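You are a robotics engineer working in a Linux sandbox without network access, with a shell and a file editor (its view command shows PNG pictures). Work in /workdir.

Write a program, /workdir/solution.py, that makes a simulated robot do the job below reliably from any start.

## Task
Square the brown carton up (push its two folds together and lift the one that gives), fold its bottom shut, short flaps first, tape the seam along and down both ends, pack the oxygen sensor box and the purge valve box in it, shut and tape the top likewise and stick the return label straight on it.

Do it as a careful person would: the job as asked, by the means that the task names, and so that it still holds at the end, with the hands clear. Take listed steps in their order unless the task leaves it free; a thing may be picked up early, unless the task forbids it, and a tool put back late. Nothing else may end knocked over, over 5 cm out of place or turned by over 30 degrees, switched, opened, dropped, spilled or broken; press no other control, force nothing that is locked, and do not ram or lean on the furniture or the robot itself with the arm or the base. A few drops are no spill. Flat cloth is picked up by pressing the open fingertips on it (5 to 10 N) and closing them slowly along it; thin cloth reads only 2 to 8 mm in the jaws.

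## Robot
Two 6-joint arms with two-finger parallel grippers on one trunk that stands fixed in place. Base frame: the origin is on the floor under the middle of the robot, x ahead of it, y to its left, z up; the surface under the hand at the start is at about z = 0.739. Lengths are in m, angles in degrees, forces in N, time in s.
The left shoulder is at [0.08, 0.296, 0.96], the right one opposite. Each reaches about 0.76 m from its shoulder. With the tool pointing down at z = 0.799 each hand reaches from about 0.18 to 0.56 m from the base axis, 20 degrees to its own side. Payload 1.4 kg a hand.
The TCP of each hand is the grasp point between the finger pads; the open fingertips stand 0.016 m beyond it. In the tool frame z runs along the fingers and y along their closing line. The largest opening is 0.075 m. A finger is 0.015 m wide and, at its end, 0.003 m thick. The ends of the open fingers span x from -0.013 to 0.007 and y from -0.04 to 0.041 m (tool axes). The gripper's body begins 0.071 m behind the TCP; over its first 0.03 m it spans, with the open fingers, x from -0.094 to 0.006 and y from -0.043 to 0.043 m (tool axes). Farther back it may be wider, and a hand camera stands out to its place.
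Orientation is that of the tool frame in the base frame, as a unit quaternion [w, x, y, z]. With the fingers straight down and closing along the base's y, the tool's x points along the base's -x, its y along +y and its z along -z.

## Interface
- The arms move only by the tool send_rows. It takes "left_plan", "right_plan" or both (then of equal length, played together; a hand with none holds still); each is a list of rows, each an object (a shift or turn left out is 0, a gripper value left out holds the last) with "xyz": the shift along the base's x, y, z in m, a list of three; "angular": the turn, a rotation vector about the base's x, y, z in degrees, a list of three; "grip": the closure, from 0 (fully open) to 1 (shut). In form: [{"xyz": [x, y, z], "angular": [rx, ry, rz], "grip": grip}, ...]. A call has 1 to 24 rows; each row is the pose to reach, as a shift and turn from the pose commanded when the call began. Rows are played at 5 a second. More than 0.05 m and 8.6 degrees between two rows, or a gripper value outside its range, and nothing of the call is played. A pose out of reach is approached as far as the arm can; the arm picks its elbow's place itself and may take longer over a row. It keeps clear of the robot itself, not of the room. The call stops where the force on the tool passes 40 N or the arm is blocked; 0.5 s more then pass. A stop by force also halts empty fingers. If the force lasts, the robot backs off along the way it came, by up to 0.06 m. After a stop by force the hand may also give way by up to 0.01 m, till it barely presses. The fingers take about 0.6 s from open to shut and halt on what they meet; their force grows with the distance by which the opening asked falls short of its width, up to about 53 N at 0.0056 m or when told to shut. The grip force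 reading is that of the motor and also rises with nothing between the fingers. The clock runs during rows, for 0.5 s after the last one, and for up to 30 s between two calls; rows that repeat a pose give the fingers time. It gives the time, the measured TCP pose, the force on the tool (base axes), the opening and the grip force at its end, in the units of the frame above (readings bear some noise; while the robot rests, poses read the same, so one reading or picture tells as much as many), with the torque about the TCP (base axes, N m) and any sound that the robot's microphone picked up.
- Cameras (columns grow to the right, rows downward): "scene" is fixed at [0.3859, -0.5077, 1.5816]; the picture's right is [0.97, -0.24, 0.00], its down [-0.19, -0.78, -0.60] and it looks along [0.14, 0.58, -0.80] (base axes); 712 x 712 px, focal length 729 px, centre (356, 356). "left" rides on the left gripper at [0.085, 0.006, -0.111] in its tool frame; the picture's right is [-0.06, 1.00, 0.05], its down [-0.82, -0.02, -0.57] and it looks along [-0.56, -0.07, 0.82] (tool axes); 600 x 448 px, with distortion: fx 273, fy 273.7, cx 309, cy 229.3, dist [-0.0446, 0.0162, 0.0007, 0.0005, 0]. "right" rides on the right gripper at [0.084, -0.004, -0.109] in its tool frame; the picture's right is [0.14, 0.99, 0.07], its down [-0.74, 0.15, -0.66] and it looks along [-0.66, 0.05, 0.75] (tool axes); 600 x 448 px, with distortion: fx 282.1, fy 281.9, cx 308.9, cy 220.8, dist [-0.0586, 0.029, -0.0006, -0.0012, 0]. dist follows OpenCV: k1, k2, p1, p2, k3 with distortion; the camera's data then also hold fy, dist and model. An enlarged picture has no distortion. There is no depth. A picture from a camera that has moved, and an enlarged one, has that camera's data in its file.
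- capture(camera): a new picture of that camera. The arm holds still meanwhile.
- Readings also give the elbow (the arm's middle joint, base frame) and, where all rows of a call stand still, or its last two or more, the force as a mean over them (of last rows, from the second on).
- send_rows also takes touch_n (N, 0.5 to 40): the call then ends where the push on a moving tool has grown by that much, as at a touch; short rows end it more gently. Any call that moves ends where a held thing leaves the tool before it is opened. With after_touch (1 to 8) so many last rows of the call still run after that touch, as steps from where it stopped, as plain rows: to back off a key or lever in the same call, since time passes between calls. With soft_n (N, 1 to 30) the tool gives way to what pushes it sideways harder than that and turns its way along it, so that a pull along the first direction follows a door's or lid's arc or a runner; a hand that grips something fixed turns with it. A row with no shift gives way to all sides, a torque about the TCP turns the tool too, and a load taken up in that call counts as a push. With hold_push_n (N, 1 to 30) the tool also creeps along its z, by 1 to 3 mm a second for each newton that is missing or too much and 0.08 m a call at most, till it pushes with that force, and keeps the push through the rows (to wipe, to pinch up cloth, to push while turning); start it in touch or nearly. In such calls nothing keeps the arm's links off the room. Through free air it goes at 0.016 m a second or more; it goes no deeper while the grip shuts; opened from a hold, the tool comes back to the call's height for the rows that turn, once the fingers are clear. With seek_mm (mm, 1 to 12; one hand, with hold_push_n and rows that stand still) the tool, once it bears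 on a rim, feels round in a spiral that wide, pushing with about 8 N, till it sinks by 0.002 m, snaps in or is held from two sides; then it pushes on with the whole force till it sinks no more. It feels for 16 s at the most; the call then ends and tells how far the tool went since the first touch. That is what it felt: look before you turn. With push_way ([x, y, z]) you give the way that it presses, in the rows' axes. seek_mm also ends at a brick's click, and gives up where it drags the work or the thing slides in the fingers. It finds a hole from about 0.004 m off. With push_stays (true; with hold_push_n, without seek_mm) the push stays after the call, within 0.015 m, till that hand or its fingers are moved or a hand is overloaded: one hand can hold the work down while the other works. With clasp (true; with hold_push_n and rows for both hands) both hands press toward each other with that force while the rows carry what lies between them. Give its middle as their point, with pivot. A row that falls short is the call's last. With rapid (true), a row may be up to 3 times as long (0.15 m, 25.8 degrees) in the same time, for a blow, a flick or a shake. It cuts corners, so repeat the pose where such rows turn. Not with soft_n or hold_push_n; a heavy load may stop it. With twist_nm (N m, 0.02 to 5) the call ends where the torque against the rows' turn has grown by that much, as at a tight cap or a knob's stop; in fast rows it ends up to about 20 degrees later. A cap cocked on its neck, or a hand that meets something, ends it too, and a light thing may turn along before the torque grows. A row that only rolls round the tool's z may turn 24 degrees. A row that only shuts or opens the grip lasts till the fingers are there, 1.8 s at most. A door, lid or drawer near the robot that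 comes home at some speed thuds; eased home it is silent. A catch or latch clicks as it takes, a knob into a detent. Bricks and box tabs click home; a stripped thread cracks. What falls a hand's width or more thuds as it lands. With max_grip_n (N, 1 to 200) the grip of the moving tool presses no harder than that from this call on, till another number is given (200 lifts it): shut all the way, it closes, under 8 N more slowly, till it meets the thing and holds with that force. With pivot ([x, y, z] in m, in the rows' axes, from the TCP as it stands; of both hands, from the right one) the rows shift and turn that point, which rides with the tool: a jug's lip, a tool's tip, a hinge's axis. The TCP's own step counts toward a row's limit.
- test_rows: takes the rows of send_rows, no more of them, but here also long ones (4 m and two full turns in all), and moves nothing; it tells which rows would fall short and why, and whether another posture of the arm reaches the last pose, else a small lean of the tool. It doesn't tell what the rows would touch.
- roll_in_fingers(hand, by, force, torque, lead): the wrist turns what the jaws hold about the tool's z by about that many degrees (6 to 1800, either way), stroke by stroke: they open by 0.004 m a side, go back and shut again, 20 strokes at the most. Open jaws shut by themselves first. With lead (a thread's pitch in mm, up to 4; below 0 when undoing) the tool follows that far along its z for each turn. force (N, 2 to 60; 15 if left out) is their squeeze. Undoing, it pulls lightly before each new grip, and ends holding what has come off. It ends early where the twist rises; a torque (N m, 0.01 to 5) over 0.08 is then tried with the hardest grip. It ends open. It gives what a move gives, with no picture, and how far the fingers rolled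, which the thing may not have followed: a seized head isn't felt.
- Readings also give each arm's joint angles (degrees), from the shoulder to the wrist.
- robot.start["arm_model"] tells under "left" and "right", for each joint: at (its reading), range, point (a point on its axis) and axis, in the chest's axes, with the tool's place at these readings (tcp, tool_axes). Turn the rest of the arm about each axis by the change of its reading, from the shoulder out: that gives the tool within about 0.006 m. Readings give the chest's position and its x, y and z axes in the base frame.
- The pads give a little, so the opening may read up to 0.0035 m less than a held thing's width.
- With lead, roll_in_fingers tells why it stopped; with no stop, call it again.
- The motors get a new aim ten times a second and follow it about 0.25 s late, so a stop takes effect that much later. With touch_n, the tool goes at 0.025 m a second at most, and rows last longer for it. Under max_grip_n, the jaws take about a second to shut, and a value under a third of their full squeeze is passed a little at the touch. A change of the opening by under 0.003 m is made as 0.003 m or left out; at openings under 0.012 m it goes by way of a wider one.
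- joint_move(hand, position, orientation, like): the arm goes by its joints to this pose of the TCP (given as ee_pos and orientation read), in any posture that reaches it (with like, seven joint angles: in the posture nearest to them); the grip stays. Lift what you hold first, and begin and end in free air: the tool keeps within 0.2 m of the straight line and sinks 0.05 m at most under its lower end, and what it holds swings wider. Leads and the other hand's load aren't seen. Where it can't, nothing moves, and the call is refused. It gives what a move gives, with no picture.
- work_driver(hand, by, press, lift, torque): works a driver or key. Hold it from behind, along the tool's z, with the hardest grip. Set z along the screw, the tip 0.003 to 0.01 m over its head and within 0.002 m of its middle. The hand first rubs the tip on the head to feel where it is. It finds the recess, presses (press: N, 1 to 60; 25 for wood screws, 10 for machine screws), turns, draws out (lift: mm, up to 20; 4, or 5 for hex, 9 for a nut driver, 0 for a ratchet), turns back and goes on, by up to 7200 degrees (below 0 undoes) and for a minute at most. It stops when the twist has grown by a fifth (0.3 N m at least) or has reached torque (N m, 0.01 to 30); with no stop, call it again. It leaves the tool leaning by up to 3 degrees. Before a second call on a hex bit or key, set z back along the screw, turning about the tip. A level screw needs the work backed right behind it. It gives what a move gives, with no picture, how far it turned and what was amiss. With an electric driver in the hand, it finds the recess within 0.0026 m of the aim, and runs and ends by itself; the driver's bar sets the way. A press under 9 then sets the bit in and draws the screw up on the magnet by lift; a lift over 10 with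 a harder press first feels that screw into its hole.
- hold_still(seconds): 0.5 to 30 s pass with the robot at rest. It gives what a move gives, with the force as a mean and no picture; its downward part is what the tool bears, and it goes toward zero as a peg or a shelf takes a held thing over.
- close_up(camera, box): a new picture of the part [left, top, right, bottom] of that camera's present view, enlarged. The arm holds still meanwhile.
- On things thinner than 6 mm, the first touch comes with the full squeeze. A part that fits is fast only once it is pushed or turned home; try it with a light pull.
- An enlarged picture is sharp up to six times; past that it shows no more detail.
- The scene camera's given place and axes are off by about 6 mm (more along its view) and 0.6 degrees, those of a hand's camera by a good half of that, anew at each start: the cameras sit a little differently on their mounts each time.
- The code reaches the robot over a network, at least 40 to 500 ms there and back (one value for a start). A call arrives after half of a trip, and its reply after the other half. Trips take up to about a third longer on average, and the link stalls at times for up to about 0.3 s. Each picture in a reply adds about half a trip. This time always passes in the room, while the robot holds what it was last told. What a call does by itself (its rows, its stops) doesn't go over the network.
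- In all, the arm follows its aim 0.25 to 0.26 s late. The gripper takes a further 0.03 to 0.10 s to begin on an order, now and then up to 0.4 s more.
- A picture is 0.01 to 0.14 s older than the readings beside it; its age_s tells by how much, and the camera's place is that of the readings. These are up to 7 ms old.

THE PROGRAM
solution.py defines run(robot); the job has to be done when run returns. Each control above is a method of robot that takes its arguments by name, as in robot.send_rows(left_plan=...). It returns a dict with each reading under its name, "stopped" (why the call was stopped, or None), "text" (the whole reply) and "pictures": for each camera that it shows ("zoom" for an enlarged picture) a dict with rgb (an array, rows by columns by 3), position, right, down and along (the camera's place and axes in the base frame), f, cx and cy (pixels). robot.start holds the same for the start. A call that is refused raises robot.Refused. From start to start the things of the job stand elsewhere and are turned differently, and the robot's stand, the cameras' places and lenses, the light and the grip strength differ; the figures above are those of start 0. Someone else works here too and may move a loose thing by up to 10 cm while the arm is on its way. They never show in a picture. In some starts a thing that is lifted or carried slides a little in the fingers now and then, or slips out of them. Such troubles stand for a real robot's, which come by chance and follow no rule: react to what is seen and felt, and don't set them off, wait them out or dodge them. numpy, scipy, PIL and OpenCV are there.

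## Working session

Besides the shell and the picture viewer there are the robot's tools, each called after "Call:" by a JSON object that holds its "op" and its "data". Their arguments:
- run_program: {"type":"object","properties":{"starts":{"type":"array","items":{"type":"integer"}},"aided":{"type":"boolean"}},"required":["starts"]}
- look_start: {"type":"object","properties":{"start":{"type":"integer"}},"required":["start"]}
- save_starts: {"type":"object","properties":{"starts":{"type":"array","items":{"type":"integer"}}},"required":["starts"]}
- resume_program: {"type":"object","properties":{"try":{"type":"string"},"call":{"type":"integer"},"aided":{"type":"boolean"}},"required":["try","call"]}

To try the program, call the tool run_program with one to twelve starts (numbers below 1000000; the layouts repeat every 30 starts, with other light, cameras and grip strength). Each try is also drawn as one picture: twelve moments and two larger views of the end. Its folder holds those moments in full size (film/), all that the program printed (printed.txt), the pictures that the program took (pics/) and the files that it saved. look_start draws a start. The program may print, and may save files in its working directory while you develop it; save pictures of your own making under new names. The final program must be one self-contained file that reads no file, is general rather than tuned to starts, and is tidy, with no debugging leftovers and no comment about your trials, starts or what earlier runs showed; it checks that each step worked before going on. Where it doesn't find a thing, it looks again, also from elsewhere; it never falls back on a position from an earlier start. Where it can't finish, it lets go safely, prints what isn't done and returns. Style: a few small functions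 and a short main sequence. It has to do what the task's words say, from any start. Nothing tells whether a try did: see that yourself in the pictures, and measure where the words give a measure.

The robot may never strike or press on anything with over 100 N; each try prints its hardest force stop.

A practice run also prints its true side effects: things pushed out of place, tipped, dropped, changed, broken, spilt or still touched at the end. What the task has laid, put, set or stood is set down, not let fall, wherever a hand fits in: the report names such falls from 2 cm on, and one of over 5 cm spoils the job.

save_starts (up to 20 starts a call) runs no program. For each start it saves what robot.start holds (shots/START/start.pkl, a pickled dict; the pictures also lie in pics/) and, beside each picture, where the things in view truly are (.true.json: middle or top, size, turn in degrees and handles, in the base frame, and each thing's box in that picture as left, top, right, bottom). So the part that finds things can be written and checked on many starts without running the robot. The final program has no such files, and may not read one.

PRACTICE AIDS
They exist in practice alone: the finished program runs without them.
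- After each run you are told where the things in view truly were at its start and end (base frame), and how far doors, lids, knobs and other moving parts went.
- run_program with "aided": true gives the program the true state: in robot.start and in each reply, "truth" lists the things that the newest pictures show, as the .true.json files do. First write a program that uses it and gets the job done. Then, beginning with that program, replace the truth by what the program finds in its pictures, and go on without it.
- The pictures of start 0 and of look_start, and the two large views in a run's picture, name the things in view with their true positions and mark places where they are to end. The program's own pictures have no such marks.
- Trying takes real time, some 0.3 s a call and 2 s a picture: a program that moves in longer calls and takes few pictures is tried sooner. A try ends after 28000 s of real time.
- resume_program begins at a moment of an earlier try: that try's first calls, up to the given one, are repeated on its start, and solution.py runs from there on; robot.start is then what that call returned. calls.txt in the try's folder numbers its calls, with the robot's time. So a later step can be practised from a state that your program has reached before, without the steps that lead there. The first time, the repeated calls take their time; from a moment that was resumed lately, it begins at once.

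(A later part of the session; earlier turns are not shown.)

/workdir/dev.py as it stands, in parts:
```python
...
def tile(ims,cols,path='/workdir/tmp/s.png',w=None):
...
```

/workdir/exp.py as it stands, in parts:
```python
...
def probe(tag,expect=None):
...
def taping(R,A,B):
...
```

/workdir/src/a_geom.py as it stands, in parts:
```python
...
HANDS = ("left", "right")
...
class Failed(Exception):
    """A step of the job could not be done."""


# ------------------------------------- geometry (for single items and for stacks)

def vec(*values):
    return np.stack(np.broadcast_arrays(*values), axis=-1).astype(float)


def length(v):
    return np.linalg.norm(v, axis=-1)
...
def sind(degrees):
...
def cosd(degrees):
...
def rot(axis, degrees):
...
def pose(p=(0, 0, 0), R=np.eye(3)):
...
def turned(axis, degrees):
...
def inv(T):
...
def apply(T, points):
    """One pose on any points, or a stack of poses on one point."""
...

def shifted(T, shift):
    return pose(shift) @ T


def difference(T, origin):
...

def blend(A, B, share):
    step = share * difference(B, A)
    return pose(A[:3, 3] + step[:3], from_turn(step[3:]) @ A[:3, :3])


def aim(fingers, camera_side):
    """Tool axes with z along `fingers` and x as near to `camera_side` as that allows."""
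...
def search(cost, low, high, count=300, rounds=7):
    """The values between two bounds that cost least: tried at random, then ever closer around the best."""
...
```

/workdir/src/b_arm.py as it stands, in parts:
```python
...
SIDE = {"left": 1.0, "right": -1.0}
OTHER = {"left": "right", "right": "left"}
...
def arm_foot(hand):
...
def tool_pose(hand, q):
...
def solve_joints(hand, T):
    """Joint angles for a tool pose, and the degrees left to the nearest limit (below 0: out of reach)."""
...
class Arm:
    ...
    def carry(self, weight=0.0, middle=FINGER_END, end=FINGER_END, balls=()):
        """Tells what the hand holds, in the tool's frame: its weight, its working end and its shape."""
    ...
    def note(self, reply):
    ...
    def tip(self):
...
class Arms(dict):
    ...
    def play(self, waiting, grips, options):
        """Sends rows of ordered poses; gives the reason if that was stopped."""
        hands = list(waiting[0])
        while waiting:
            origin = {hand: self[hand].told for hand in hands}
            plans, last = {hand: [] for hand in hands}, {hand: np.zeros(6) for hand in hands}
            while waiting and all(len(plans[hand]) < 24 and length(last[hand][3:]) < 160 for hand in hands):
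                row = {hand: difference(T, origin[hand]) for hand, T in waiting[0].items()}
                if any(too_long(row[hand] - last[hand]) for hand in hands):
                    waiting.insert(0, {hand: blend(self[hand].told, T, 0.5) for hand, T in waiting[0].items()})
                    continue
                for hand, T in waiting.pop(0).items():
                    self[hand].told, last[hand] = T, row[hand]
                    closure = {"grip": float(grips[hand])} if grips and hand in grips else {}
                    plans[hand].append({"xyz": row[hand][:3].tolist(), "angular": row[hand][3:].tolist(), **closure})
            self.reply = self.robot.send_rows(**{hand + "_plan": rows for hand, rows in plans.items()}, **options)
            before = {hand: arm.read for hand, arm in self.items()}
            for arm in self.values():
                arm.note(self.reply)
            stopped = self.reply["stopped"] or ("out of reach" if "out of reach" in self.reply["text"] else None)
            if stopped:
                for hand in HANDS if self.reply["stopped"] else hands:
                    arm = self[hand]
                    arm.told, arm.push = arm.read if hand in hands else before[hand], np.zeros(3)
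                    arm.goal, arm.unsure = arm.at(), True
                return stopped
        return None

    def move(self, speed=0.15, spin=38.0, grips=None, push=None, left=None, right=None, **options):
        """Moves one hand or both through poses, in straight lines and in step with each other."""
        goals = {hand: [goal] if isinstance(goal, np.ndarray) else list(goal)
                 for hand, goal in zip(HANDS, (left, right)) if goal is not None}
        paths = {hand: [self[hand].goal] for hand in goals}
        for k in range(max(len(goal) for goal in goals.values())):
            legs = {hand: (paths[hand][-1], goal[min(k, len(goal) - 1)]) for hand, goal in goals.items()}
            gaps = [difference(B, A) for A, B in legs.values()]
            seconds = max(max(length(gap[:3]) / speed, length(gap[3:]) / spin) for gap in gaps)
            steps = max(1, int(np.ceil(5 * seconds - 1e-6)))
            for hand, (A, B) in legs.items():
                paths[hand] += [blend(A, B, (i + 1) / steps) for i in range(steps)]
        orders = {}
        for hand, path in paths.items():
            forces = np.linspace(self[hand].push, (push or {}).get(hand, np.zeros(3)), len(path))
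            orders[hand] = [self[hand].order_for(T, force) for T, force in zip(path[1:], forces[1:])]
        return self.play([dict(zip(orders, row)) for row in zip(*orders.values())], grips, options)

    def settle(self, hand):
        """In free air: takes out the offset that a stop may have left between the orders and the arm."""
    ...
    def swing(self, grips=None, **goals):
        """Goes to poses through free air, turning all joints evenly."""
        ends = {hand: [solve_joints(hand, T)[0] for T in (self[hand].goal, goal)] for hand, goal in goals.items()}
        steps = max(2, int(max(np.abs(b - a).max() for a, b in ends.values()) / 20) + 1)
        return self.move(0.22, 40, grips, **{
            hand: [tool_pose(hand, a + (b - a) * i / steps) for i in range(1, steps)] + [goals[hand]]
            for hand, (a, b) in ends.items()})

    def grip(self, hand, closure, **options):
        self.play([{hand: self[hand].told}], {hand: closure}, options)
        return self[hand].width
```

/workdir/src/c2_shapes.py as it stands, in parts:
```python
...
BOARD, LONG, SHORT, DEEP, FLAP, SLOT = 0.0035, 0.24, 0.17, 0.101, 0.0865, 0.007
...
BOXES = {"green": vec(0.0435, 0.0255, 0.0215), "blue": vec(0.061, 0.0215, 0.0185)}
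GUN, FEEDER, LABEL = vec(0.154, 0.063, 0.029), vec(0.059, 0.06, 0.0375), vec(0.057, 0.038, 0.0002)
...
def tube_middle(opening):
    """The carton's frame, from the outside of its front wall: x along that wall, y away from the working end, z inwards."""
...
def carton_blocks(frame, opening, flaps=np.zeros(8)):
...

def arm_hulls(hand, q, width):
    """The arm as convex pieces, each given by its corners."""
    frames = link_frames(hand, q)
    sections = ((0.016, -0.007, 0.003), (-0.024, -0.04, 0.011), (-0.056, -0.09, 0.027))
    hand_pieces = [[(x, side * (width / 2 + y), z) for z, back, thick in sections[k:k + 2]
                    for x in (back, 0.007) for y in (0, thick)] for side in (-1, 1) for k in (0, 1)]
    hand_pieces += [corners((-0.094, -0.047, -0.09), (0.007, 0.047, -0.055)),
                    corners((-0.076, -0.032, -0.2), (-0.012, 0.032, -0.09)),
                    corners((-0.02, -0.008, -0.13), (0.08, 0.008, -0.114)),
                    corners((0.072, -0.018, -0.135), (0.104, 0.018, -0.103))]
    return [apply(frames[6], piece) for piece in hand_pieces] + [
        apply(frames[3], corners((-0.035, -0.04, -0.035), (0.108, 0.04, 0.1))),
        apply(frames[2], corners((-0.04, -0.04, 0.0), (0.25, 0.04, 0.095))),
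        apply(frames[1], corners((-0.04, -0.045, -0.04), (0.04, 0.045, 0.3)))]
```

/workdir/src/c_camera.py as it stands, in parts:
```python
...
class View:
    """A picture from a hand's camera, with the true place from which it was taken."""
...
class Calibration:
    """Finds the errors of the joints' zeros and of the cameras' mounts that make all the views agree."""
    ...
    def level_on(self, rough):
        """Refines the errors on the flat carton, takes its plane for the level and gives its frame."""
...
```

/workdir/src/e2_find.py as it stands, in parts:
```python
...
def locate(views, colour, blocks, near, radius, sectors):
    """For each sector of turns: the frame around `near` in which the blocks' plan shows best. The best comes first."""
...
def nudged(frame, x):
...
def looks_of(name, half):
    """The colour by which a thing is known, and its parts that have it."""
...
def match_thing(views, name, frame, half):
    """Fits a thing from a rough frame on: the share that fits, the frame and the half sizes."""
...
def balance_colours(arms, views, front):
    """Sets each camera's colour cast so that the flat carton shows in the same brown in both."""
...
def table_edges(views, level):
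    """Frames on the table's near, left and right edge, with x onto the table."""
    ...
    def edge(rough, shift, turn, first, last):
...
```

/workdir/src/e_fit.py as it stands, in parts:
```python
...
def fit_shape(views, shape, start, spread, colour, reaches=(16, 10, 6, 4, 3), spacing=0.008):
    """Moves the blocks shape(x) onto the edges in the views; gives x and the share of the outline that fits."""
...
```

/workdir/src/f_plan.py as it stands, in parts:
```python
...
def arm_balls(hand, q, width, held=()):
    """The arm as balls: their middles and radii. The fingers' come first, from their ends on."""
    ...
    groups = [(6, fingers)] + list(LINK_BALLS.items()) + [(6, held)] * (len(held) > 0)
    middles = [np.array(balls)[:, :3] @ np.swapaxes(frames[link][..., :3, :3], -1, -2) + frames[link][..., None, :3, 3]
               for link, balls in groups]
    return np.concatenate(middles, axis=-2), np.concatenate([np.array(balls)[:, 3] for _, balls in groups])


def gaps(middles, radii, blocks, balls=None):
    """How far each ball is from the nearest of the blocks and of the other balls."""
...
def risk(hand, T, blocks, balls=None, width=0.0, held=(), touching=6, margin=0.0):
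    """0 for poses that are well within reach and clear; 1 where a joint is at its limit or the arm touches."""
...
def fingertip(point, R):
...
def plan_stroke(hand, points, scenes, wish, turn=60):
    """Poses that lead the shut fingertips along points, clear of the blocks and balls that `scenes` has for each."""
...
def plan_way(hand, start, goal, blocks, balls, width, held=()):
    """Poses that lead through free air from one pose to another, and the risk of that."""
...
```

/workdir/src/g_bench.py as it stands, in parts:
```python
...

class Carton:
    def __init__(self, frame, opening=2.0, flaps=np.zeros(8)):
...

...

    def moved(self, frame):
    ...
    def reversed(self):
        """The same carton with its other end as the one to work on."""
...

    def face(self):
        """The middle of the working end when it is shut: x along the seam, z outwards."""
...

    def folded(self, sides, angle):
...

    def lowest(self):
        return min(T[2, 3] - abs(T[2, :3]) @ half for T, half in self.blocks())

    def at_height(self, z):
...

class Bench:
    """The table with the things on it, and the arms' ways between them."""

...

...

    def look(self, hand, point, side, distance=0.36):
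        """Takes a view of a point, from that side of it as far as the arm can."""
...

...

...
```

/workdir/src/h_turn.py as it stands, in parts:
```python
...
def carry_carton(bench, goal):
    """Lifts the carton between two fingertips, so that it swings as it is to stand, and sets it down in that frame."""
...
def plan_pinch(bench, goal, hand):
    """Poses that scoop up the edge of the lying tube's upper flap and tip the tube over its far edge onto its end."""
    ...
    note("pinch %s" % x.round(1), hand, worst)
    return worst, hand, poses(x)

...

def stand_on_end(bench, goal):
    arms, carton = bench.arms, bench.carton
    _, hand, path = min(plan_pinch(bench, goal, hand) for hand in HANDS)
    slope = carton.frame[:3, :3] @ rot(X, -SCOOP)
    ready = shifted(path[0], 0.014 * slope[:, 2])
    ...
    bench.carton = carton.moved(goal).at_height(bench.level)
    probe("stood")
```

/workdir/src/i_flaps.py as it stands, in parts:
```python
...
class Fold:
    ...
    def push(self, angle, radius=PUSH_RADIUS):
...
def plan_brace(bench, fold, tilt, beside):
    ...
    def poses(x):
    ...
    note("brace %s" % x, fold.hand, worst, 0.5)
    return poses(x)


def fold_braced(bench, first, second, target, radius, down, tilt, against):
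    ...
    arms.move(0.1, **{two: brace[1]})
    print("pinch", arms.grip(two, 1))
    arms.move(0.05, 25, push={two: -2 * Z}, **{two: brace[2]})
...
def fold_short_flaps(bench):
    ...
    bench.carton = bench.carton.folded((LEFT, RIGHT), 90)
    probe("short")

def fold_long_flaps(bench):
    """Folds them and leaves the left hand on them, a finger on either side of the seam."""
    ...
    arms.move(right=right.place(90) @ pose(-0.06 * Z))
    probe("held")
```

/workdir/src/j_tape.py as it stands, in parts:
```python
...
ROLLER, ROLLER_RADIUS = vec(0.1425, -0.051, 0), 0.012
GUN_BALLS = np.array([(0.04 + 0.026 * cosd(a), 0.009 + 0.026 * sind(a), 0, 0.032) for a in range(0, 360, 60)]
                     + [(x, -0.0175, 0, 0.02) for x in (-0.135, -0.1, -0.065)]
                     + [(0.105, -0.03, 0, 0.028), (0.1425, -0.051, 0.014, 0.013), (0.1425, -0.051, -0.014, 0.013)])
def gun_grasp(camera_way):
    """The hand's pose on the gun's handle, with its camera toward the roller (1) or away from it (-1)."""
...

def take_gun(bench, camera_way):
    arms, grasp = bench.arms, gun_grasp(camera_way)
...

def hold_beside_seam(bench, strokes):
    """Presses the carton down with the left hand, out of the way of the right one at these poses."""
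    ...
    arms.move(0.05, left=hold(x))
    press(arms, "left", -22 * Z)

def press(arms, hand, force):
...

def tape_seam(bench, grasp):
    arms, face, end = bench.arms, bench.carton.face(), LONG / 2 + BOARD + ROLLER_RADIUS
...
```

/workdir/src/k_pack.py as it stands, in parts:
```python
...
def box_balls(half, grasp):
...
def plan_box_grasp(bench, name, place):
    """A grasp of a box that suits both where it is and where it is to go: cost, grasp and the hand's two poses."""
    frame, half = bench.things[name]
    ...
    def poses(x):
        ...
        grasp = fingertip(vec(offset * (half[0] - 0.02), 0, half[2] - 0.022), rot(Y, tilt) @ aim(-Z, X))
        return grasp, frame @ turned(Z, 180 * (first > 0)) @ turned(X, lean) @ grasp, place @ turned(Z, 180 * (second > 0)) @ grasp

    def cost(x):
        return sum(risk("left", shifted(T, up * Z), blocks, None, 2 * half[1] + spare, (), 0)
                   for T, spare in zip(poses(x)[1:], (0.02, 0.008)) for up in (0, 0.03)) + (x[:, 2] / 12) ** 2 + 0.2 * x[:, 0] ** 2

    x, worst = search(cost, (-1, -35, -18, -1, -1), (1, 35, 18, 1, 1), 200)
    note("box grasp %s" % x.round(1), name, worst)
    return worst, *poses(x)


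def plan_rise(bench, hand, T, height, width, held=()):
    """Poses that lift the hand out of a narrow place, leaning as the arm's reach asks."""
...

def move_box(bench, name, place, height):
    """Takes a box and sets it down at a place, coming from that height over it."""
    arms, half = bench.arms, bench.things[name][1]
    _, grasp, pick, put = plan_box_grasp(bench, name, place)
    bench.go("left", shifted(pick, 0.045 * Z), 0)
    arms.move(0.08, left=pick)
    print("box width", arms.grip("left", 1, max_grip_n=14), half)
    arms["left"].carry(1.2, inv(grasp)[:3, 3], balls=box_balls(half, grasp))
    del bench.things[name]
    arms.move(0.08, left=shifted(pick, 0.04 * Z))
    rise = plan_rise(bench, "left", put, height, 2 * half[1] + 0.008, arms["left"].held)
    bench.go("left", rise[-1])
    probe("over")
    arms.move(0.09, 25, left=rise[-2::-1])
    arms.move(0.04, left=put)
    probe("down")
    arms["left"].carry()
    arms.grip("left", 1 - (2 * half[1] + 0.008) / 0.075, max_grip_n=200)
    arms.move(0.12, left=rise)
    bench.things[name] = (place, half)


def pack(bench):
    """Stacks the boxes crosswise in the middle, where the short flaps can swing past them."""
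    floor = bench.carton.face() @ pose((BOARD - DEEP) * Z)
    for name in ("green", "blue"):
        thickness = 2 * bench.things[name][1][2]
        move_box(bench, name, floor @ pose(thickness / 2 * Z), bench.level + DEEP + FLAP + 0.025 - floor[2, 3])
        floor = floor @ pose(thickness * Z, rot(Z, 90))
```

```bash
cd /workdir && python3 - <<'E'
p='src/b_arm.py'; s=open(p).read()
s=s.replace('''"""Sends rows of ordered poses; gives the reason if that was stopped."""''','''"""Sends rows of ordered poses, in as many calls as it takes."""''')
s=s.replace('''                return stopped
        return None
''','''                raise (Slipped if "left the tool" in stopped else Stopped)(stopped.split(";")[0])
''')
s=s.replace("        return self.play([dict(zip(orders","        self.play([dict(zip(orders").replace("        return self.move(0.22, 40, grips","        self.move(0.22, 40, grips")
s=s.replace('''    def grip(self, hand''','''    def press(self, **forces):
        self.move(push=forces, **{hand: [self[hand].goal] * 3 for hand in forces})

    def grip(self, hand''')
open(p,'w').write(s)
p='src/a_geom.py'; s=open(p).read()
s=s.replace('''    """A step of the job could not be done."""
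''','''    """A step of the job could not be done."""


class Stopped(Failed):
    """The robot ended a move early."""


class Slipped(Failed):
    """A thing has left the hand."""
''')
s=s.replace('''def blend(A''','''def close_to(T, other, distance, degrees):
    gap = difference(T, other)
    return length(gap[:3]) < distance and length(gap[3:]) < degrees


def blend(A''')
s=s.replace('''def shifted(T''','''def spread_out(T, points):
    """Each pose of a stack on all of the points."""
    return points @ np.swapaxes(T[..., :3, :3], -1, -2) + T[..., None, :3, 3]


def shifted(T''')
open(p,'w').write(s)
p='src/f_plan.py'; s=open(p).read()
s=s.replace('''    middles = [np.array(balls)[:, :3] @ np.swapaxes(frames[link][..., :3, :3], -1, -2) + frames[link][..., None, :3, 3]
               for link, balls in groups]''','''    middles = [spread_out(frames[link], np.array(balls)[:, :3]) for link, balls in groups]''')
open(p,'w').write(s)
p='src/c2_shapes.py'; s=open(p).read()
s=s.replace('''def arm_hulls(''','''def dots(blocks):
    """Points that fill the blocks."""
    grids = [vec(*np.meshgrid(*(np.linspace(-h, h, int(h / 0.02) + 1 + (h > 0.005)) for h in half))) for _, half in blocks]
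    return np.concatenate([apply(T, grid.reshape(-1, 3)) for (T, _), grid in zip(blocks, grids)])


def arm_hulls(''')
open(p,'w').write(s)

p='src/g_bench.py'; s=open(p).read()
a=s.index('class Bench:')
s=s[:a].replace('''    def face(self):''','''    def front(self):
        return self.frame @ inv(tube_middle(self.opening))

    def opened(self, opening):
        """The lying carton with its walls raised to that angle."""
        return Carton(self.front() @ tube_middle(opening), opening, self.flaps)

    def face(self):''')+'''def match_carton(views, guess):
    """Fits the carton from a guess on: the share that fits and the carton."""
    def shaped(x):
        walls = Carton(nudged(guess.frame, x), guess.opening + x[4], guess.flaps).at_height(guess.lowest() + x[2])
        return Carton(walls.frame, walls.opening, guess.flaps + x[5:])

    flat, shut = guess.opening < 10, np.repeat(np.all(guess.flaps.reshape(2, 4) == 90, 1), 4)
    spread = np.r_[0.03, 0.03, 0.002, 10, 0.1 if flat or shut.any() else 10, np.where(shut | flat, 0.1, 3)]
    x, share = fit_shape(views, lambda x: shaped(x).blocks(), np.zeros(13), spread, "brown", (24, 16, 10, 6, 4, 3))
    x[2], x[5:] = 0, np.where(abs(x[5:]) < 6, 0, x[5:])
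    return share, shaped(x)


class Bench:
    """The table with the things on it, and the arms' ways between them."""

    def __init__(self, arms, front, edges):
        self.arms, self.level, self.edges = arms, front[2, 3], edges
        self.carton, self.things, self.loads = Carton(front @ tube_middle(2)), {}, {}

    def fixtures(self):
        label = self.things["label"]
        return [self.things["leaflet"], (label[0] @ pose((0.026, 0, -FEEDER[2])), FEEDER), label]

    def blocks(self, carton=None, without=()):
        table = (pose((0.75, -0.2, self.level - 0.05)), vec(0.55, 1, 0.05))
        gone = [*without, *(name for name, _ in self.loads.values())]
        return [table] + [block for name, block in self.things.items() if name not in gone] + (carton or self.carton).blocks()

    def inside(self, points):
        """How far points are from the table's nearest edge."""
        return np.min([apply(inv(edge), points)[..., 0] for edge in self.edges], 0)

    def balls(self, hand, *poses):
        """The arm with what it holds, where it is or at all of these poses."""
        arm = self.arms[hand]
        middles, radii = arm_balls(hand, solve_joints(hand, np.array(poses or [arm.goal]))[0], arm.width, arm.held)
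        return middles.reshape(-1, 3), np.tile(radii, len(middles))

    def go(self, hand, T, closure=None):
        arm = self.arms[hand]
        way, worst = plan_way(hand, arm.goal, T, self.blocks(), self.balls(OTHER[hand]), arm.width, arm.held)
        note("way", hand, worst, 0.6)
        self.arms.move(0.22, 40, None if closure is None else {hand: closure}, **{hand: way})
        self.arms.settle(hand)

    def withdraw(self, *hands):
        """Lifts hands off what they press on and takes them out of the way."""
        for hand in hands:
            if self.arms[hand].push.any():
                self.arms.move(**{hand: self.arms[hand].goal})
                self.arms.move(**{hand: shifted(self.arms[hand].goal, 0.04 * Z)})
            self.go(hand, tool_pose(hand, vec(20 * SIDE[hand], -10, 100, 70, 0, 0)))

'''+s[s.index('    def look(self'):]+'''
    def find(self, name, hand, views, radius=0.2):
        """Finds a thing in the views, around where it was; else the hand looks for it from other sides."""
        frame, half = self.things[name]
        sectors = range(0, 360, 60) if name == "gun" else (-60, 0, 60)
        for side in [None] * bool(views) + list(SIDES):
            views = views + [self.look(hand, frame[:3, 3], side)] if side else views
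            share, *found = match_thing(views, name, frame, half)
            if share < 0.6:
                roughs = locate(views, *looks_of(name, half), frame, radius, sectors)[:3]
                share, *found = max((match_thing(views, name, rough, half) for rough in roughs), key=lambda match: match[0])
            note("found", name, share)
            if share > 0.52:
                self.things[name] = tuple(found)
                return probe_thing(name)
        raise Failed(f"the {NAMES[name]} is not to be seen")

    def see_carton(self, *others):
        """Looks how the carton lies: as it is thought to, or in one of the other ways."""
        views, guesses = [], [self.carton, *others]
        for side in SIDES:
            views += [self.look(hand, self.carton.frame[:3, 3], vec(*side) + 0.5 * SIDE[hand] * Y, 0.4) for hand in HANDS]
            matches = [match_carton(views, self.carton)]
            for guess in guesses if matches[0][0] < 0.65 else []:
                roughs = [guess.frame] + locate(views, "brown", [guess.bulk()], guess.frame, 0.25, (-60, 0, 60))
                matches += [match_carton(views, guess.moved(rough)) for rough in roughs]
            share, carton = max(matches, key=lambda match: match[0])
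            note("carton", len(matches), share)
            if share > 0.5:
                self.carton = carton
                return probe("seen")
        raise Failed("the carton is not to be seen")
'''
s=s.replace('''    def fixtures(self):
        label = self.things["label"]
        return [self.things["leaflet"], (label[0] @ pose((0.026, 0, -FEEDER[2])), FEEDER), label]

''','')
s=s.replace('''    def lowest(self):''','''    def bulk(self):
        """One block around all of it, in its own frame."""
        points = dots(carton_blocks(np.eye(4), self.opening, self.flaps))
        return pose((points.min(0) + points.max(0)) / 2), np.ptp(points, axis=0) / 2

    def lowest(self):''')
s=s.replace('''class Carton:''','''NAMES = dict(green="purge valve box", blue="oxygen sensor box", gun="tape gun", label="return label")
SIDES = ((-0.4, 0, 1), (0.4, 0.3, 1), (-1, -0.3, 0.8))


class Carton:''')
open(p,'w').write(s)
E
git mv 2>/dev/null; rm src/d_survey.py
cat > src/g2_room.py <<'E'


# ------------------------------------------- looking round and making room

LOOKOUTS = (((-25, 32, 68, 81, 9, 42), (25, 20, 94, 79, 12, 54)),
            ((-45, -22, 131, 25, -18, 99), (13, 8, 53, 80, -35, 106)),
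            ((-48, -2, 92, 79, -46, 78), (-36, -2, 134, 29, -52, 51)),
            ((22, -14, 95, 79, 4, 73), (-44, 22, 112, 42, -54, 33)),
            ((-31, 31, 82, 81, -26, -7), (17, 28, 75, 80, -3, -43)),
            ((3, 8, 133, 11, 51, -89), (20, -12, 72, 80, 50, -101)),
            ((0, 15, 54, 77, 54, -105), (54, -12, 120, 42, 53, -77)),
            ((-25, 0, 100, 80, 0, -10), (-15, 0, 100, 80, 0, 10)))


def survey(arms):
    """Looks at the table from many sides, which also shows the arms' errors, and finds the things on it."""
    views = []
    for postures in LOOKOUTS:
        arms.swing(dict(left=1, right=1), **{hand: tool_pose(hand, vec(*q)) for hand, q in zip(HANDS, postures)})
        views += [View(arms, hand) for hand in HANDS]
    calibration, flat = Calibration(arms, views), [(tube_middle(0), vec((LONG + SHORT) / 2, DEEP / 2 + FLAP, BOARD))]
    front = calibration.level_on(locate(views, "brown", flat, pose((0.45, -0.15, 0.74), rot(Z, -90)), 0.4, (-50, 0, 50))[0])
    balance_colours(arms, views, front)
    bench = Bench(arms, front, table_edges(views, front[2, 3]))
    probe_survey(bench, views)
    foot = locate(views, "pale", [(pose(0.03 * X), vec(0.03, 0.215, 0))], pose((0.75, -0.15, bench.level)), 0.33, (-30, 30))[0]
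    bench.things["leaflet"] = foot @ turned(Y, -60) @ pose((0.15, 0, -0.02)), vec(0.15, 0.22, 0.02)
    for name, half, hand, height in (("green", BOXES["green"], "left", 0), ("blue", BOXES["blue"], "left", 0),
                                     ("label", LABEL, "left", 2 * FEEDER[2]), ("gun", GUN, "right", 0)):
        bench.things[name] = pose((0.5, 0.35 * SIDE[hand] - 0.2, bench.level + height + half[2])), half
        bench.find(name, hand, views, 0.4)
    bench.things["feeder"] = bench.things["label"][0] @ pose((0.026, 0, -FEEDER[2])), FEEDER
    return bench


def choose_spot(bench, cartons, wish, slack, inset):
    """Where the carton, in all these shapes, has room and is that far in on the table. `wish` tells where the arms
    work best: distance and bearing from the left arm's foot, and heading; `slack` how much each of them may differ."""
    points = dots([block for carton in cartons for block in carton.blocks()])
    fixtures = [bench.things[name] for name in ("leaflet", "feeder", "label")]

    def placed(x):
        distance, bearing, turn = np.moveaxis(wish + x * slack, -1, 0)
        return pose(arm_foot("left") * (1, 1, 0) + vec(distance * cosd(bearing), distance * sind(bearing), bench.level), rot(Z, turn))

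    def cost(x):
        room = gaps(spread_out(placed(x), points), 0, fixtures).min(-1)
        lacks = np.maximum(0, [0.035 - room, inset - bench.inside(placed(x)[:, :3, 3])])
        return np.sum(x ** 2, 1) + np.sum((lacks / 0.012) ** 2, 0)

    x, worst = search(cost, (-4, -4, -4), (4, 4, 4), 100)
    note("spot %s %s" % (x.round(1), placed(x)[:2, 3].round(2)), "", worst)
    return placed(x) @ cartons[0].frame


class Spots:
    """Where the carton is to be for each part of the job, and the room that it takes there."""

    def __init__(self, bench):
        flat = Carton(tube_middle(2))
        tube = Carton(turned(X, -90), 90).at_height(0)
        lying, upright = (tube.folded(range(4), 90).moved(turned(X, tilt)).at_height(0) for tilt in (180, 90))
        self.flat = choose_spot(bench, [flat, flat.opened(150)], vec(0.53, -47, -80), vec(0.03, 6, 12), 0.13)
        self.bottom_up = choose_spot(bench, [tube], vec(0.55, -46.5, -55), vec(0.02, 4, 6), 0.1)
        self.lying = choose_spot(bench, [lying], vec(0.57, -44, -90), vec(0.025, 5, 10), 0.1)
        self.top_up = choose_spot(bench, [upright], vec(0.48, -45, -63), vec(0.012, 4, 5), 0.09)
        self.room = flat.moved(self.flat).opened(150).blocks() + [
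            (frame @ carton.bulk()[0], carton.bulk()[1]) for carton, frame in
            ((flat, bench.carton.frame), (flat, self.flat), (tube, self.bottom_up), (lying, self.lying), (upright, self.top_up))]
E
cat > src/h0_open.py <<'E'


# ---------------------------------------------------- squaring the carton up

def slide_carton(bench, goal):
    """Presses a fingertip of either hand on the flat carton and slides it."""
    arms, paths, beside = bench.arms, {}, None
    frames = [blend(bench.carton.frame, goal, share) for share in np.linspace(0, 1, 4)]
    for hand in HANDS:
        points = [apply(frame, (-0.13 * SIDE[hand], -0.01, 0.001)) for frame in frames]
        paths[hand], cost = plan_stroke(hand, points, [(bench.blocks(), beside)] * 4, lambda T, k: 1 + T[:, 2, 2], 25)
        beside = bench.balls(hand, *paths[hand])
        note("slide", hand, cost, 0.8)
    for hand in HANDS:
        bench.go(hand, shifted(paths[hand][0], 0.03 * Z), 1)
    arms.move(0.05, **{hand: paths[hand][0] for hand in HANDS})
    arms.press(left=-6 * Z, right=-6 * Z)
    note("touch %s" % [round(1000 * (arms[h].tip()[2] - bench.level - 0.007), 1) for h in HANDS], "", 0)
    arms.move(0.06, 20, push=dict(left=-6 * Z, right=-6 * Z), **paths)
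    arms.move(**{hand: shifted(paths[hand][-1], 0.04 * Z) for hand in HANDS})
    bench.carton = bench.carton.moved(goal)
    bench.see_carton()


def raise_walls(bench):
    """Holds the lower layer down by the ledge of its flap, pushes the right fold at the left one and lifts it, and
    leads it far enough over that the carton springs back to square."""
    arms, front, first = bench.arms, bench.carton.front(), bench.carton.opening

    def ledge(across, height):
        return front @ fingertip(vec(0.025, across, height), rot(X, 30) @ aim(-Z, -X))

    def fold(along, height, lean=40):
        return front @ fingertip(vec(along, -0.035, height), rot(Y, lean) @ aim(-Z, -Y))

    def wall(angle):
        along, _, height = vec(0.117, 0, BOARD) + rot(Y, -angle) @ (0.165, 0, -BOARD)
        return fold(along, height, 55)

    bench.go("left", ledge(-0.15, 0.05), 1)
    bench.go("right", fold(0.305, 0.05), 1)
    arms.move(0.06, left=ledge(-0.15, 0.006), right=fold(0.305, 0.003))
    arms.move(0.03, left=ledge(-0.129, 0.006))
    arms.move(0.005, push=dict(left=-12 * Z), left=ledge(-0.13, 0.004))
    note("pinned %s" % (1000 * apply(inv(front), arms["left"].tip())).round(1), "", 0)
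    arms.move(0.03, right=fold(0.283, 0.003))
    for angles in ((5,), (10, 20, 30, 45)):
        arms.move(0.03, push=dict(right=-3 * front[:3, 0]), right=[fold(0.115 + 0.17 * cosd(a), 0.17 * sind(a) - 0.003) for a in angles])
    probe("raised", bench.carton.opened(45))
    arms.move(0.12, right=[wall(angle) for angle in range(45, 156, 5)])
    probe("over", bench.carton.opened(135))
    arms.move(0.12, right=[wall(angle) for angle in range(145, 40, -10)])
    bench.carton = bench.carton.opened(85)
    arms.move(left=ledge(-0.13, 0.006))
    arms.move(left=ledge(-0.17, 0.03))


def square_up(bench, spot):
    if bench.carton.opening < 10 and not close_to(bench.carton.frame, spot, 0.02, 6):
        slide_carton(bench, spot)
    raise_walls(bench)
    bench.see_carton(*(bench.carton.opened(angle) for angle in (2, 25, 55)))
    if bench.carton.opening < 72:
        raise Failed("the carton did not stay open")
E
cat > src/l_label.py <<'E'


# ----------------------------------------------------------------- labelling

PINCH = vec(-0.043, 0, 0)


def laying_down(place):
    """The label's frames on its way onto a place: its far end, which droops, comes down first."""
    stops = ((-0.04, 0.09, 8), (-0.016, 0.075, 8), (-0.016, 0.066, 8), (-0.034, 0.04, 5), (-0.042, 0.008, 3))
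    return [place @ pose((along, 0, height), rot(Y, slope)) @ pose(-PINCH) for along, height, slope in stops]


def plan_label_grasp(bench, place):
    """A pinch of the label's free end that suits both the feeder and the place."""
    label, blocks = bench.things["label"][0], bench.blocks(without=["label"])
    frames = [label, label @ pose(-0.04 * X), label @ pose((-0.03, 0, 0.1))] + laying_down(place)[::2]

    def grasp(x):
        return fingertip(PINCH, rot(Z, x[..., 0]) @ rot(Y, x[..., 1]) @ aim(X, np.sign(x[..., 2:]) * Y))

    def cost(x):
        return sum(risk("left", frame @ grasp(x), blocks, None, 0.01, (), 12) for frame in frames) \
            + (x[:, 0] / 70) ** 2 + ((x[:, 1] - 22) / 35) ** 2

    x, worst = search(cost, (-70, 15, -1), (70, 50, 1), 60, 5)
    note("label grasp %s" % x.round(1), "", worst)
    return grasp(x)


def dab(bench, points):
    """Presses the right fingertip on points of the carton, one after the other, and stays on the last."""
    arms, scene = bench.arms, (bench.blocks(), bench.balls("left"))
    for T in plan_stroke("right", points, [scene] * len(points), lambda T, k: 1 + T[:, 2, 2])[0]:
        if arms["right"].push.any():
            arms.move(right=shifted(arms["right"].goal, 0.02 * Z))
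        bench.go("right", shifted(T, 0.02 * Z), 1)
        arms.move(0.05, right=T)
        arms.press(right=-8 * Z)


def stick_label(bench):
    arms, place = bench.arms, bench.carton.face() @ pose(0.043 * Y)
    grasp = bench.reach_for("label", "left", lambda: plan_label_grasp(bench, place), -0.04 * X, 0.65)
    label = bench.things.pop("label")[0]
    arms.move(0.05, left=label @ grasp)
    arms.grip("left", 1)
    drooping = apply(inv(grasp) @ pose(PINCH, rot(Y, 15)), vec((0.03, 0.06, 0.085), 0, 0))
    arms["left"].carry(balls=np.c_[drooping, np.full(3, 0.035)])
    arms.move(0.05, left=[label @ pose(shift) @ grasp for shift in ((-0.01, 0, 0.02), (-0.03, 0, 0.1))])
    probe_thing("label")
    way = [frame @ grasp for frame in laying_down(place)]
    bench.go("left", way[0])
    probe_thing("label")
    arms.move(0.05, left=way[1:])
    arms["left"].carry()
    dab(bench, [apply(place, (0.03, 0, 0.002))])
    arms.grip("left", 0.85)
    arms.move(0.04, left=shifted(way[-1], place[:3, :3] @ (-0.048, 0, 0.004)))
    bench.withdraw("left")
    dab(bench, apply(place, [(along, across, 0.002) for along in (0.045, 0, -0.045) for across in (-0.024, 0.024)]))
    bench.withdraw("right")
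    bench.things["label"] = place, LABEL
    bench.find("label", "left", [], 0.08)
    if not close_to(bench.things["label"][0], place, 0.03, 8):
        raise Failed("the label is not straight on the carton")
E
cat src/g_bench.py | grep -n "def " | head -40
```

```text
10:    def __init__(self, frame, opening=2.0, flaps=np.zeros(8)):
13:    def blocks(self):
16:    def moved(self, frame):
19:    def reversed(self):
23:    def front(self):
26:    def opened(self, opening):
30:    def face(self):
34:    def folded(self, sides, angle):
39:    def hinge(self, side, angle):
42:    def on_flap(self, side, angle, radius, off=0.0):
46:    def balance(self):
51:    def bulk(self):
56:    def lowest(self):
59:    def at_height(self, z):
63:def match_carton(views, guess):
65:    def shaped(x):
79:    def __init__(self, arms, front, edges):
83:    def blocks(self, carton=None, without=()):
88:    def inside(self, points):
92:    def balls(self, hand, *poses):
98:    def go(self, hand, T, closure=None):
105:    def withdraw(self, *hands):
113:    def look(self, hand, point, side, distance=0.36):
118:        def cost(q):
127:    def find(self, name, hand, views, radius=0.2):
143:    def see_carton(self, *others):
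```

```bash
cd /workdir && cat >> src/g_bench.py <<'E'

    def reach_for(self, name, hand, plan, height, closure):
        """Brings the hand down on a thing, and follows if that has been moved meanwhile; gives the grasp."""
        for _ in range(4):
            grasp = plan()
            self.go(hand, shifted(self.things[name][0] @ grasp, height * Z), closure)
            self.find(name, hand, [View(self.arms, hand)])
            pick = self.things[name][0] @ grasp
            if close_to(self.arms[hand].goal, shifted(pick, height * Z), 0.012, 6):
                self.arms.move(0.08, **{hand: [shifted(pick, 0.8 * height * Z), pick]})
                return grasp
        raise Failed(f"the {NAMES[name]} is out of reach")

    def take(self, name, hand, grasp, width, force):
        self.loads[hand] = name, grasp
        note("grip %.4f" % width, name, 1000 * self.arms.grip(hand, 1, max_grip_n=force))
        if abs(self.arms[hand].width - width) > 0.006:
            self.release(hand, self.things[name][0], 0.075)
            raise Failed(f"the hand did not get hold of the {NAMES[name]}")

    def release(self, hand, place, width):
        name = self.loads.pop(hand)[0]
        self.things[name] = place, self.things[name][1]
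        self.arms[hand].carry()
        self.arms.move(**{hand: self.arms[hand].goal})
        self.arms.grip(hand, 1 - width / 0.075, max_grip_n=200)
E
python3 - <<'E'
p='/workdir/src/j_tape.py'; s=open(p).read()
a=s.index('def take_gun'); b=s.index('def hold_beside_seam')
s=s[:a]+'''def gun_risk(bench, frame, camera_way):
    blocks, T = bench.blocks(without=["gun"]), frame @ gun_grasp(camera_way)
    return sum(risk("right", shifted(T, up * Z), blocks, None, 0.05) for up in (0, 0.07))


def take_gun(bench, camera_way):
    grasp = bench.reach_for("gun", "right", lambda: gun_grasp(camera_way()), 0.07, 0.2)
    bench.homes.setdefault("gun", bench.things["gun"][0])
    bench.take("gun", "right", grasp, 0.022, 200)
    bench.arms["right"].carry(4.4, apply(inv(grasp), 0.02 * X), apply(inv(grasp), ROLLER),
                              np.c_[apply(inv(grasp), GUN_BALLS[:, :3]), GUN_BALLS[:, 3]])
    bench.arms.move(0.1, right=shifted(bench.arms["right"].goal, 0.04 * Z))
    return grasp


def put_gun(bench, place):
    T = place @ bench.loads["right"][1]
    bench.go("right", shifted(T, 0.04 * Z))
    bench.arms.move(0.06, right=T)
    bench.release("right", place, 0.052)
    bench.arms.move(right=shifted(T, 0.07 * Z))


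def move_gun(bench, place):
    take_gun(bench, lambda: min((-1, 1), key=lambda way: gun_risk(bench, np.array([bench.things["gun"][0], place]), way).sum()))
    put_gun(bench, place)


def park_gun(bench):
    """Sees to it that the gun lies out of the carton's way, and so that the hand can take it for taping."""
    frame = bench.things["gun"][0]
    if gun_risk(bench, frame, 1) + crowding(bench, "gun", frame, 0.02) > 0.7:
        move_gun(bench, free_place(bench, "gun", 0.035, (0.25, -0.78, 0), (0.55, -0.42, 100),
                                   lambda T: gun_risk(bench, T, 1) + gun_risk(bench, T, -1)))


def return_gun(bench):
    if not close_to(bench.things["gun"][0], bench.homes["gun"], 0.015, 8):
        move_gun(bench, bench.homes["gun"])
    bench.find("gun", "right", [])
    if not close_to(bench.things["gun"][0], bench.homes["gun"], 0.025, 12):
        raise Failed("the tape gun is not back in its place")


'''+s[b:]
a=s.index('def press('); b=s.index('def tape_seam')
s=s[:a]+s[b:]
s=s.replace('press(arms, "left", -22 * Z)','arms.press(left=-22 * Z)')
s+='''

def shut_and_tape(bench):
    park_gun(bench)
    fold_long_flaps(bench)
    tape_seam(bench, take_gun(bench, lambda: 1))
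    put_gun(bench, bench.things["gun"][0])
    bench.see_carton()
    for hand in HANDS:
        face = bench.carton.face()
        bench.look(hand, apply(face, (-0.12 * SIDE[hand], 0, -0.03)), face[:3, :3] @ (-SIDE[hand], 0, 0.7), 0.25)
'''
open(p,'w').write(s)

p='/workdir/src/k_pack.py'; s=open(p).read()
s=s.replace('''"""A grasp of a box that suits both where it is and where it is to go: cost, grasp and the hand's two poses."""''','''"""A grasp of a box that suits both where it is and where it is to go: the hand's poses on it, here and there."""''')
s=s.replace('''        return grasp, frame @ turned(Z, 180 * (first > 0)) @ turned(X, lean) @ grasp, place @ turned(Z, 180 * (second > 0)) @ grasp
''','''        return turned(Z, 180 * (first > 0)) @ turned(X, lean) @ grasp, turned(Z, 180 * (second > 0)) @ grasp
''')
s=s.replace('''        return sum(risk("left", shifted(T, up * Z), blocks, None, 2 * half[1] + spare, (), 0)
                   for T, spare in zip(poses(x)[1:], (0.02, 0.008)) for up in (0, 0.03)) + (x[:, 2] / 12) ** 2 + 0.2 * x[:, 0] ** 2
''','''        return (x[:, 2] / 12) ** 2 + 0.2 * x[:, 0] ** 2 + sum(
            risk("left", shifted(T @ grasp, up * Z), blocks, None, 2 * half[1] + spare, (), 0)
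            for T, grasp, spare in zip((frame, place), poses(x), (0.02, 0.008)) for up in (0, 0.03))
''')
s=s.replace("    return worst, *poses(x)\n","    return poses(x)\n")
a=s.index('def move_box')
s=s[:a]+'''def move_box(bench, name, place, height):
    """Takes a box and sets it down at a place, coming from that height over it."""
    arms, half, plans = bench.arms, bench.things[name][1], []

    def plan():
        plans.append(plan_box_grasp(bench, name, place))
        return plans[-1][0]

    bench.take(name, "left", bench.reach_for(name, "left", plan, 0.05, 0), 2 * half[1], 14)
    grasp, width = plans[-1][1], 2 * half[1] + 0.008
    arms["left"].carry(1.2, inv(grasp)[:3, 3], balls=box_balls(half, grasp))
    arms.move(0.08, left=shifted(arms["left"].goal, 0.04 * Z))
    rise = plan_rise(bench, "left", place @ grasp, height, width, arms["left"].held)
    bench.go("left", rise[-1])
    arms.move(0.09, 25, left=rise[-2::-1])
    arms.move(0.04, left=place @ grasp)
    bench.release("left", place, width)
    arms.move(0.12, left=rise)
    probe_thing(name)


def clear_boxes(bench):
    """Sets boxes aside that lie where the carton needs room."""
    for name in sorted(BOXES, key=lambda name: -bench.things[name][0][1, 3]):
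        def awkward(T):
            return ((length(T[..., :2, 3] - arm_foot("left")[:2]) - 0.38) / 0.12) ** 4

        if crowding(bench, name, bench.things[name][0], 0.04, False) > 0.7:
            move_box(bench, name, free_place(bench, name, 0.065, (0.25, 0.05, -90), (0.56, 0.5, 90), awkward), 0.05)


def pack(bench, name):
    """Stacks the boxes crosswise in the middle, where the short flaps can swing past them."""
    height = bench.things[name][1][2] + 2 * bench.things["green"][1][2] * (name == "blue")
    place = bench.carton.face() @ pose((BOARD - DEEP + height) * Z, rot(Z, 90 * (name == "blue")))
    for slack in (0.004, 0.006, 0.012) if name == "green" else (0.015, 0.02):
        move_box(bench, name, place, bench.level + DEEP + FLAP + 0.025 + bench.things[name][1][2] - place[2, 3])
        bench.find(name, "left", [bench.look("left", place[:3, 3], Z, 0.33)])
        if close_to(bench.things[name][0], place, slack, 12):
            return
    raise Failed(f"the {NAMES[name]} does not lie right in the carton")
'''
open(p,'w').write(s)

p='/workdir/src/g2_room.py'; s=open(p).read()
s=s.replace("self.room = flat.moved(self.flat).opened(150).blocks() + [","self.room = flat.moved(self.flat).opened(150).blocks() + [(self.flat @ pose((0.26, -0.03, 0)), vec(0.06, 0.1, 0.1))] + [")
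s+='''

def crowding(bench, name, frame, margin, others=True):
    """0 where a thing is well on the table and that far from the carton's room and from the other things."""
    blocks = bench.spots.room + [block for other, block in bench.things.items() if others and other != name]
    points = dots([(np.eye(4), bench.things[name][1])])
    balls = GUN_BALLS if name == "gun" else np.c_[points, np.zeros(len(points))]
    room = gaps(spread_out(frame, balls[:, :3]), balls[:, 3], blocks).min(-1)
    return np.sum((np.maximum(0, [margin - room, 0.07 - bench.inside(frame[..., :3, 3])]) / 0.02) ** 2, 0)


def free_place(bench, name, margin, low, high, awkward):
    """A place for a thing between two bounds for x, y and heading: free, handy and not far from where it is."""
    frame, half = bench.things[name]

    def placed(x):
        return pose(vec(x[..., 0], x[..., 1], bench.level + half[2]), rot(Z, x[..., 2]))

    x, worst = search(lambda x: crowding(bench, name, placed(x), margin) + awkward(placed(x)) + length(x[:, :2] - frame[:2, 3]), low, high)
    note("place %s" % x.round(2), name, worst)
    return placed(x)
'''
open(p,'w').write(s)
p='/workdir/src/g_bench.py'; s=open(p).read()
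s=s.replace("self.carton, self.things, self.loads = Carton(front @ tube_middle(2)), {}, {}","self.carton, self.things, self.homes, self.loads = Carton(front @ tube_middle(2)), {}, {}, {}")
open(p,'w').write(s)
p='/workdir/src/g2_room.py'; s=open(p).read()
s=s.replace("    return bench\n","    bench.spots = Spots(bench)\n    return bench\n")
open(p,'w').write(s)
p='/workdir/src/h0_open.py'; s=open(p).read()
s=s.replace('''def square_up(bench, spot):
    if bench.carton.opening < 10 and not close_to(bench.carton.frame, spot, 0.02, 6):
        slide_carton(bench, spot)
''','''def square_up(bench):
    bench.see_carton()
    if bench.carton.opening < 10 and not close_to(bench.carton.frame, bench.spots.flat, 0.02, 6):
        slide_carton(bench, bench.spots.flat)
''')
open(p,'w').write(s)
p='/workdir/src/h_turn.py'; s=open(p).read()
s=s.replace('''def stand_on_end(bench, goal):
    arms, carton = bench.arms, bench.carton
    _, hand, path = min(plan_pinch(bench, goal, hand) for hand in HANDS)
''','''def stand_on_end(bench):
    arms, carton, goal, hand = bench.arms, bench.carton, bench.spots.bottom_up, "left"
    path = plan_pinch(bench, goal, hand)
''').replace("    return worst, hand, poses(x)","    return poses(x)").replace('''    probe("stood")''','''    bench.see_carton(carton)
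    if bench.carton.frame[2, 1] > -0.9:
        raise Failed("the carton does not stand on its end")


def turn_over(bench):
    """Lays the carton on its side and then stands it on its bottom."""
    goal = bench.spots.top_up
    for _ in range(5):
        if close_to(bench.carton.frame, goal, 0.02, 8):
            return
        carry_carton(bench, bench.spots.lying if bench.carton.frame[2, 1] < -0.5 else goal)
        bench.see_carton(*bench.carton.tumbled())
    raise Failed("the carton could not be turned over")''')
open(p,'w').write(s)
p='/workdir/src/g_bench.py'; s=open(p).read()
s=s.replace('''    def front(self):''','''    def tumbled(self):
        """The carton on each of the three other sides that it may roll onto."""
        return [self.moved(self.frame @ turned(X, angle)).at_height(self.lowest()) for angle in (90, 180, 270)]

    def front(self):''')
open(p,'w').write(s)
p='/workdir/src/i_flaps.py'; s=open(p).read()
s=s.replace('''    probe("short")''','''    bench.see_carton()''').replace('''    probe("held")''','''    arms.press(left=-22 * Z)
    probe("held")''').replace('print("pinch", arms.grip(two, 1))','note("pinch", two, 1000 * arms.grip(two, 1))')
open(p,'w').write(s)
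p='/workdir/src/l_label.py'; s=open(p).read()
s=s.replace('''    grasp = bench.reach_for("label", "left", lambda: plan_label_grasp(bench, place), -0.04 * X, 0.65)
    label = bench.things.pop("label")[0]
''','''    bench.things["label"] = bench.things["feeder"][0] @ pose((-0.026, 0, FEEDER[2])), LABEL
    bench.find("label", "left", [])
    grasp = plan_label_grasp(bench, place)
    bench.go("left", bench.things["label"][0] @ pose(-0.04 * X) @ grasp, 0.65)
    label = bench.things.pop("label")[0]
''')
open(p,'w').write(s)
E
cat > src/m_main.py <<'E'


# ------------------------------------------------------------------- the job

def face_top(bench):
    bench.carton = bench.carton.reversed()


STEPS = (("making room", clear_boxes), ("laying the tape gun ready", park_gun), ("squaring the carton up", square_up),
         ("standing it on its end", stand_on_end), ("folding the bottom's short flaps", fold_short_flaps),
         ("shutting and taping the bottom", shut_and_tape), ("turning the carton over", turn_over), ("facing", face_top),
         ("packing the purge valve box", lambda bench: pack(bench, "green")),
         ("packing the oxygen sensor box", lambda bench: pack(bench, "blue")),
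         ("folding the top's short flaps", fold_short_flaps), ("shutting and taping the top", shut_and_tape),
         ("sticking the label on", stick_label), ("putting the tape gun back", return_gun))
E
grep -n "carry_carton\|spot(" runs/06[3-6]_start0/*.py tmp/*.py 2>/dev/null | head; ls runs/066_start0
```

```text
tmp/e_flip.py:10:    carry_carton(B,pose((0.47,-0.1,0.8),rot(Z,-90)@rot(X,180)))
tmp/h_turn_bak.py:29:def carry_carton(bench, goal):
tmp/h_turn_bak2.py:22:def carry_carton(bench, goal):
calls.txt
film
film.png
log.pkl
pics
printed.txt
solution.py
```

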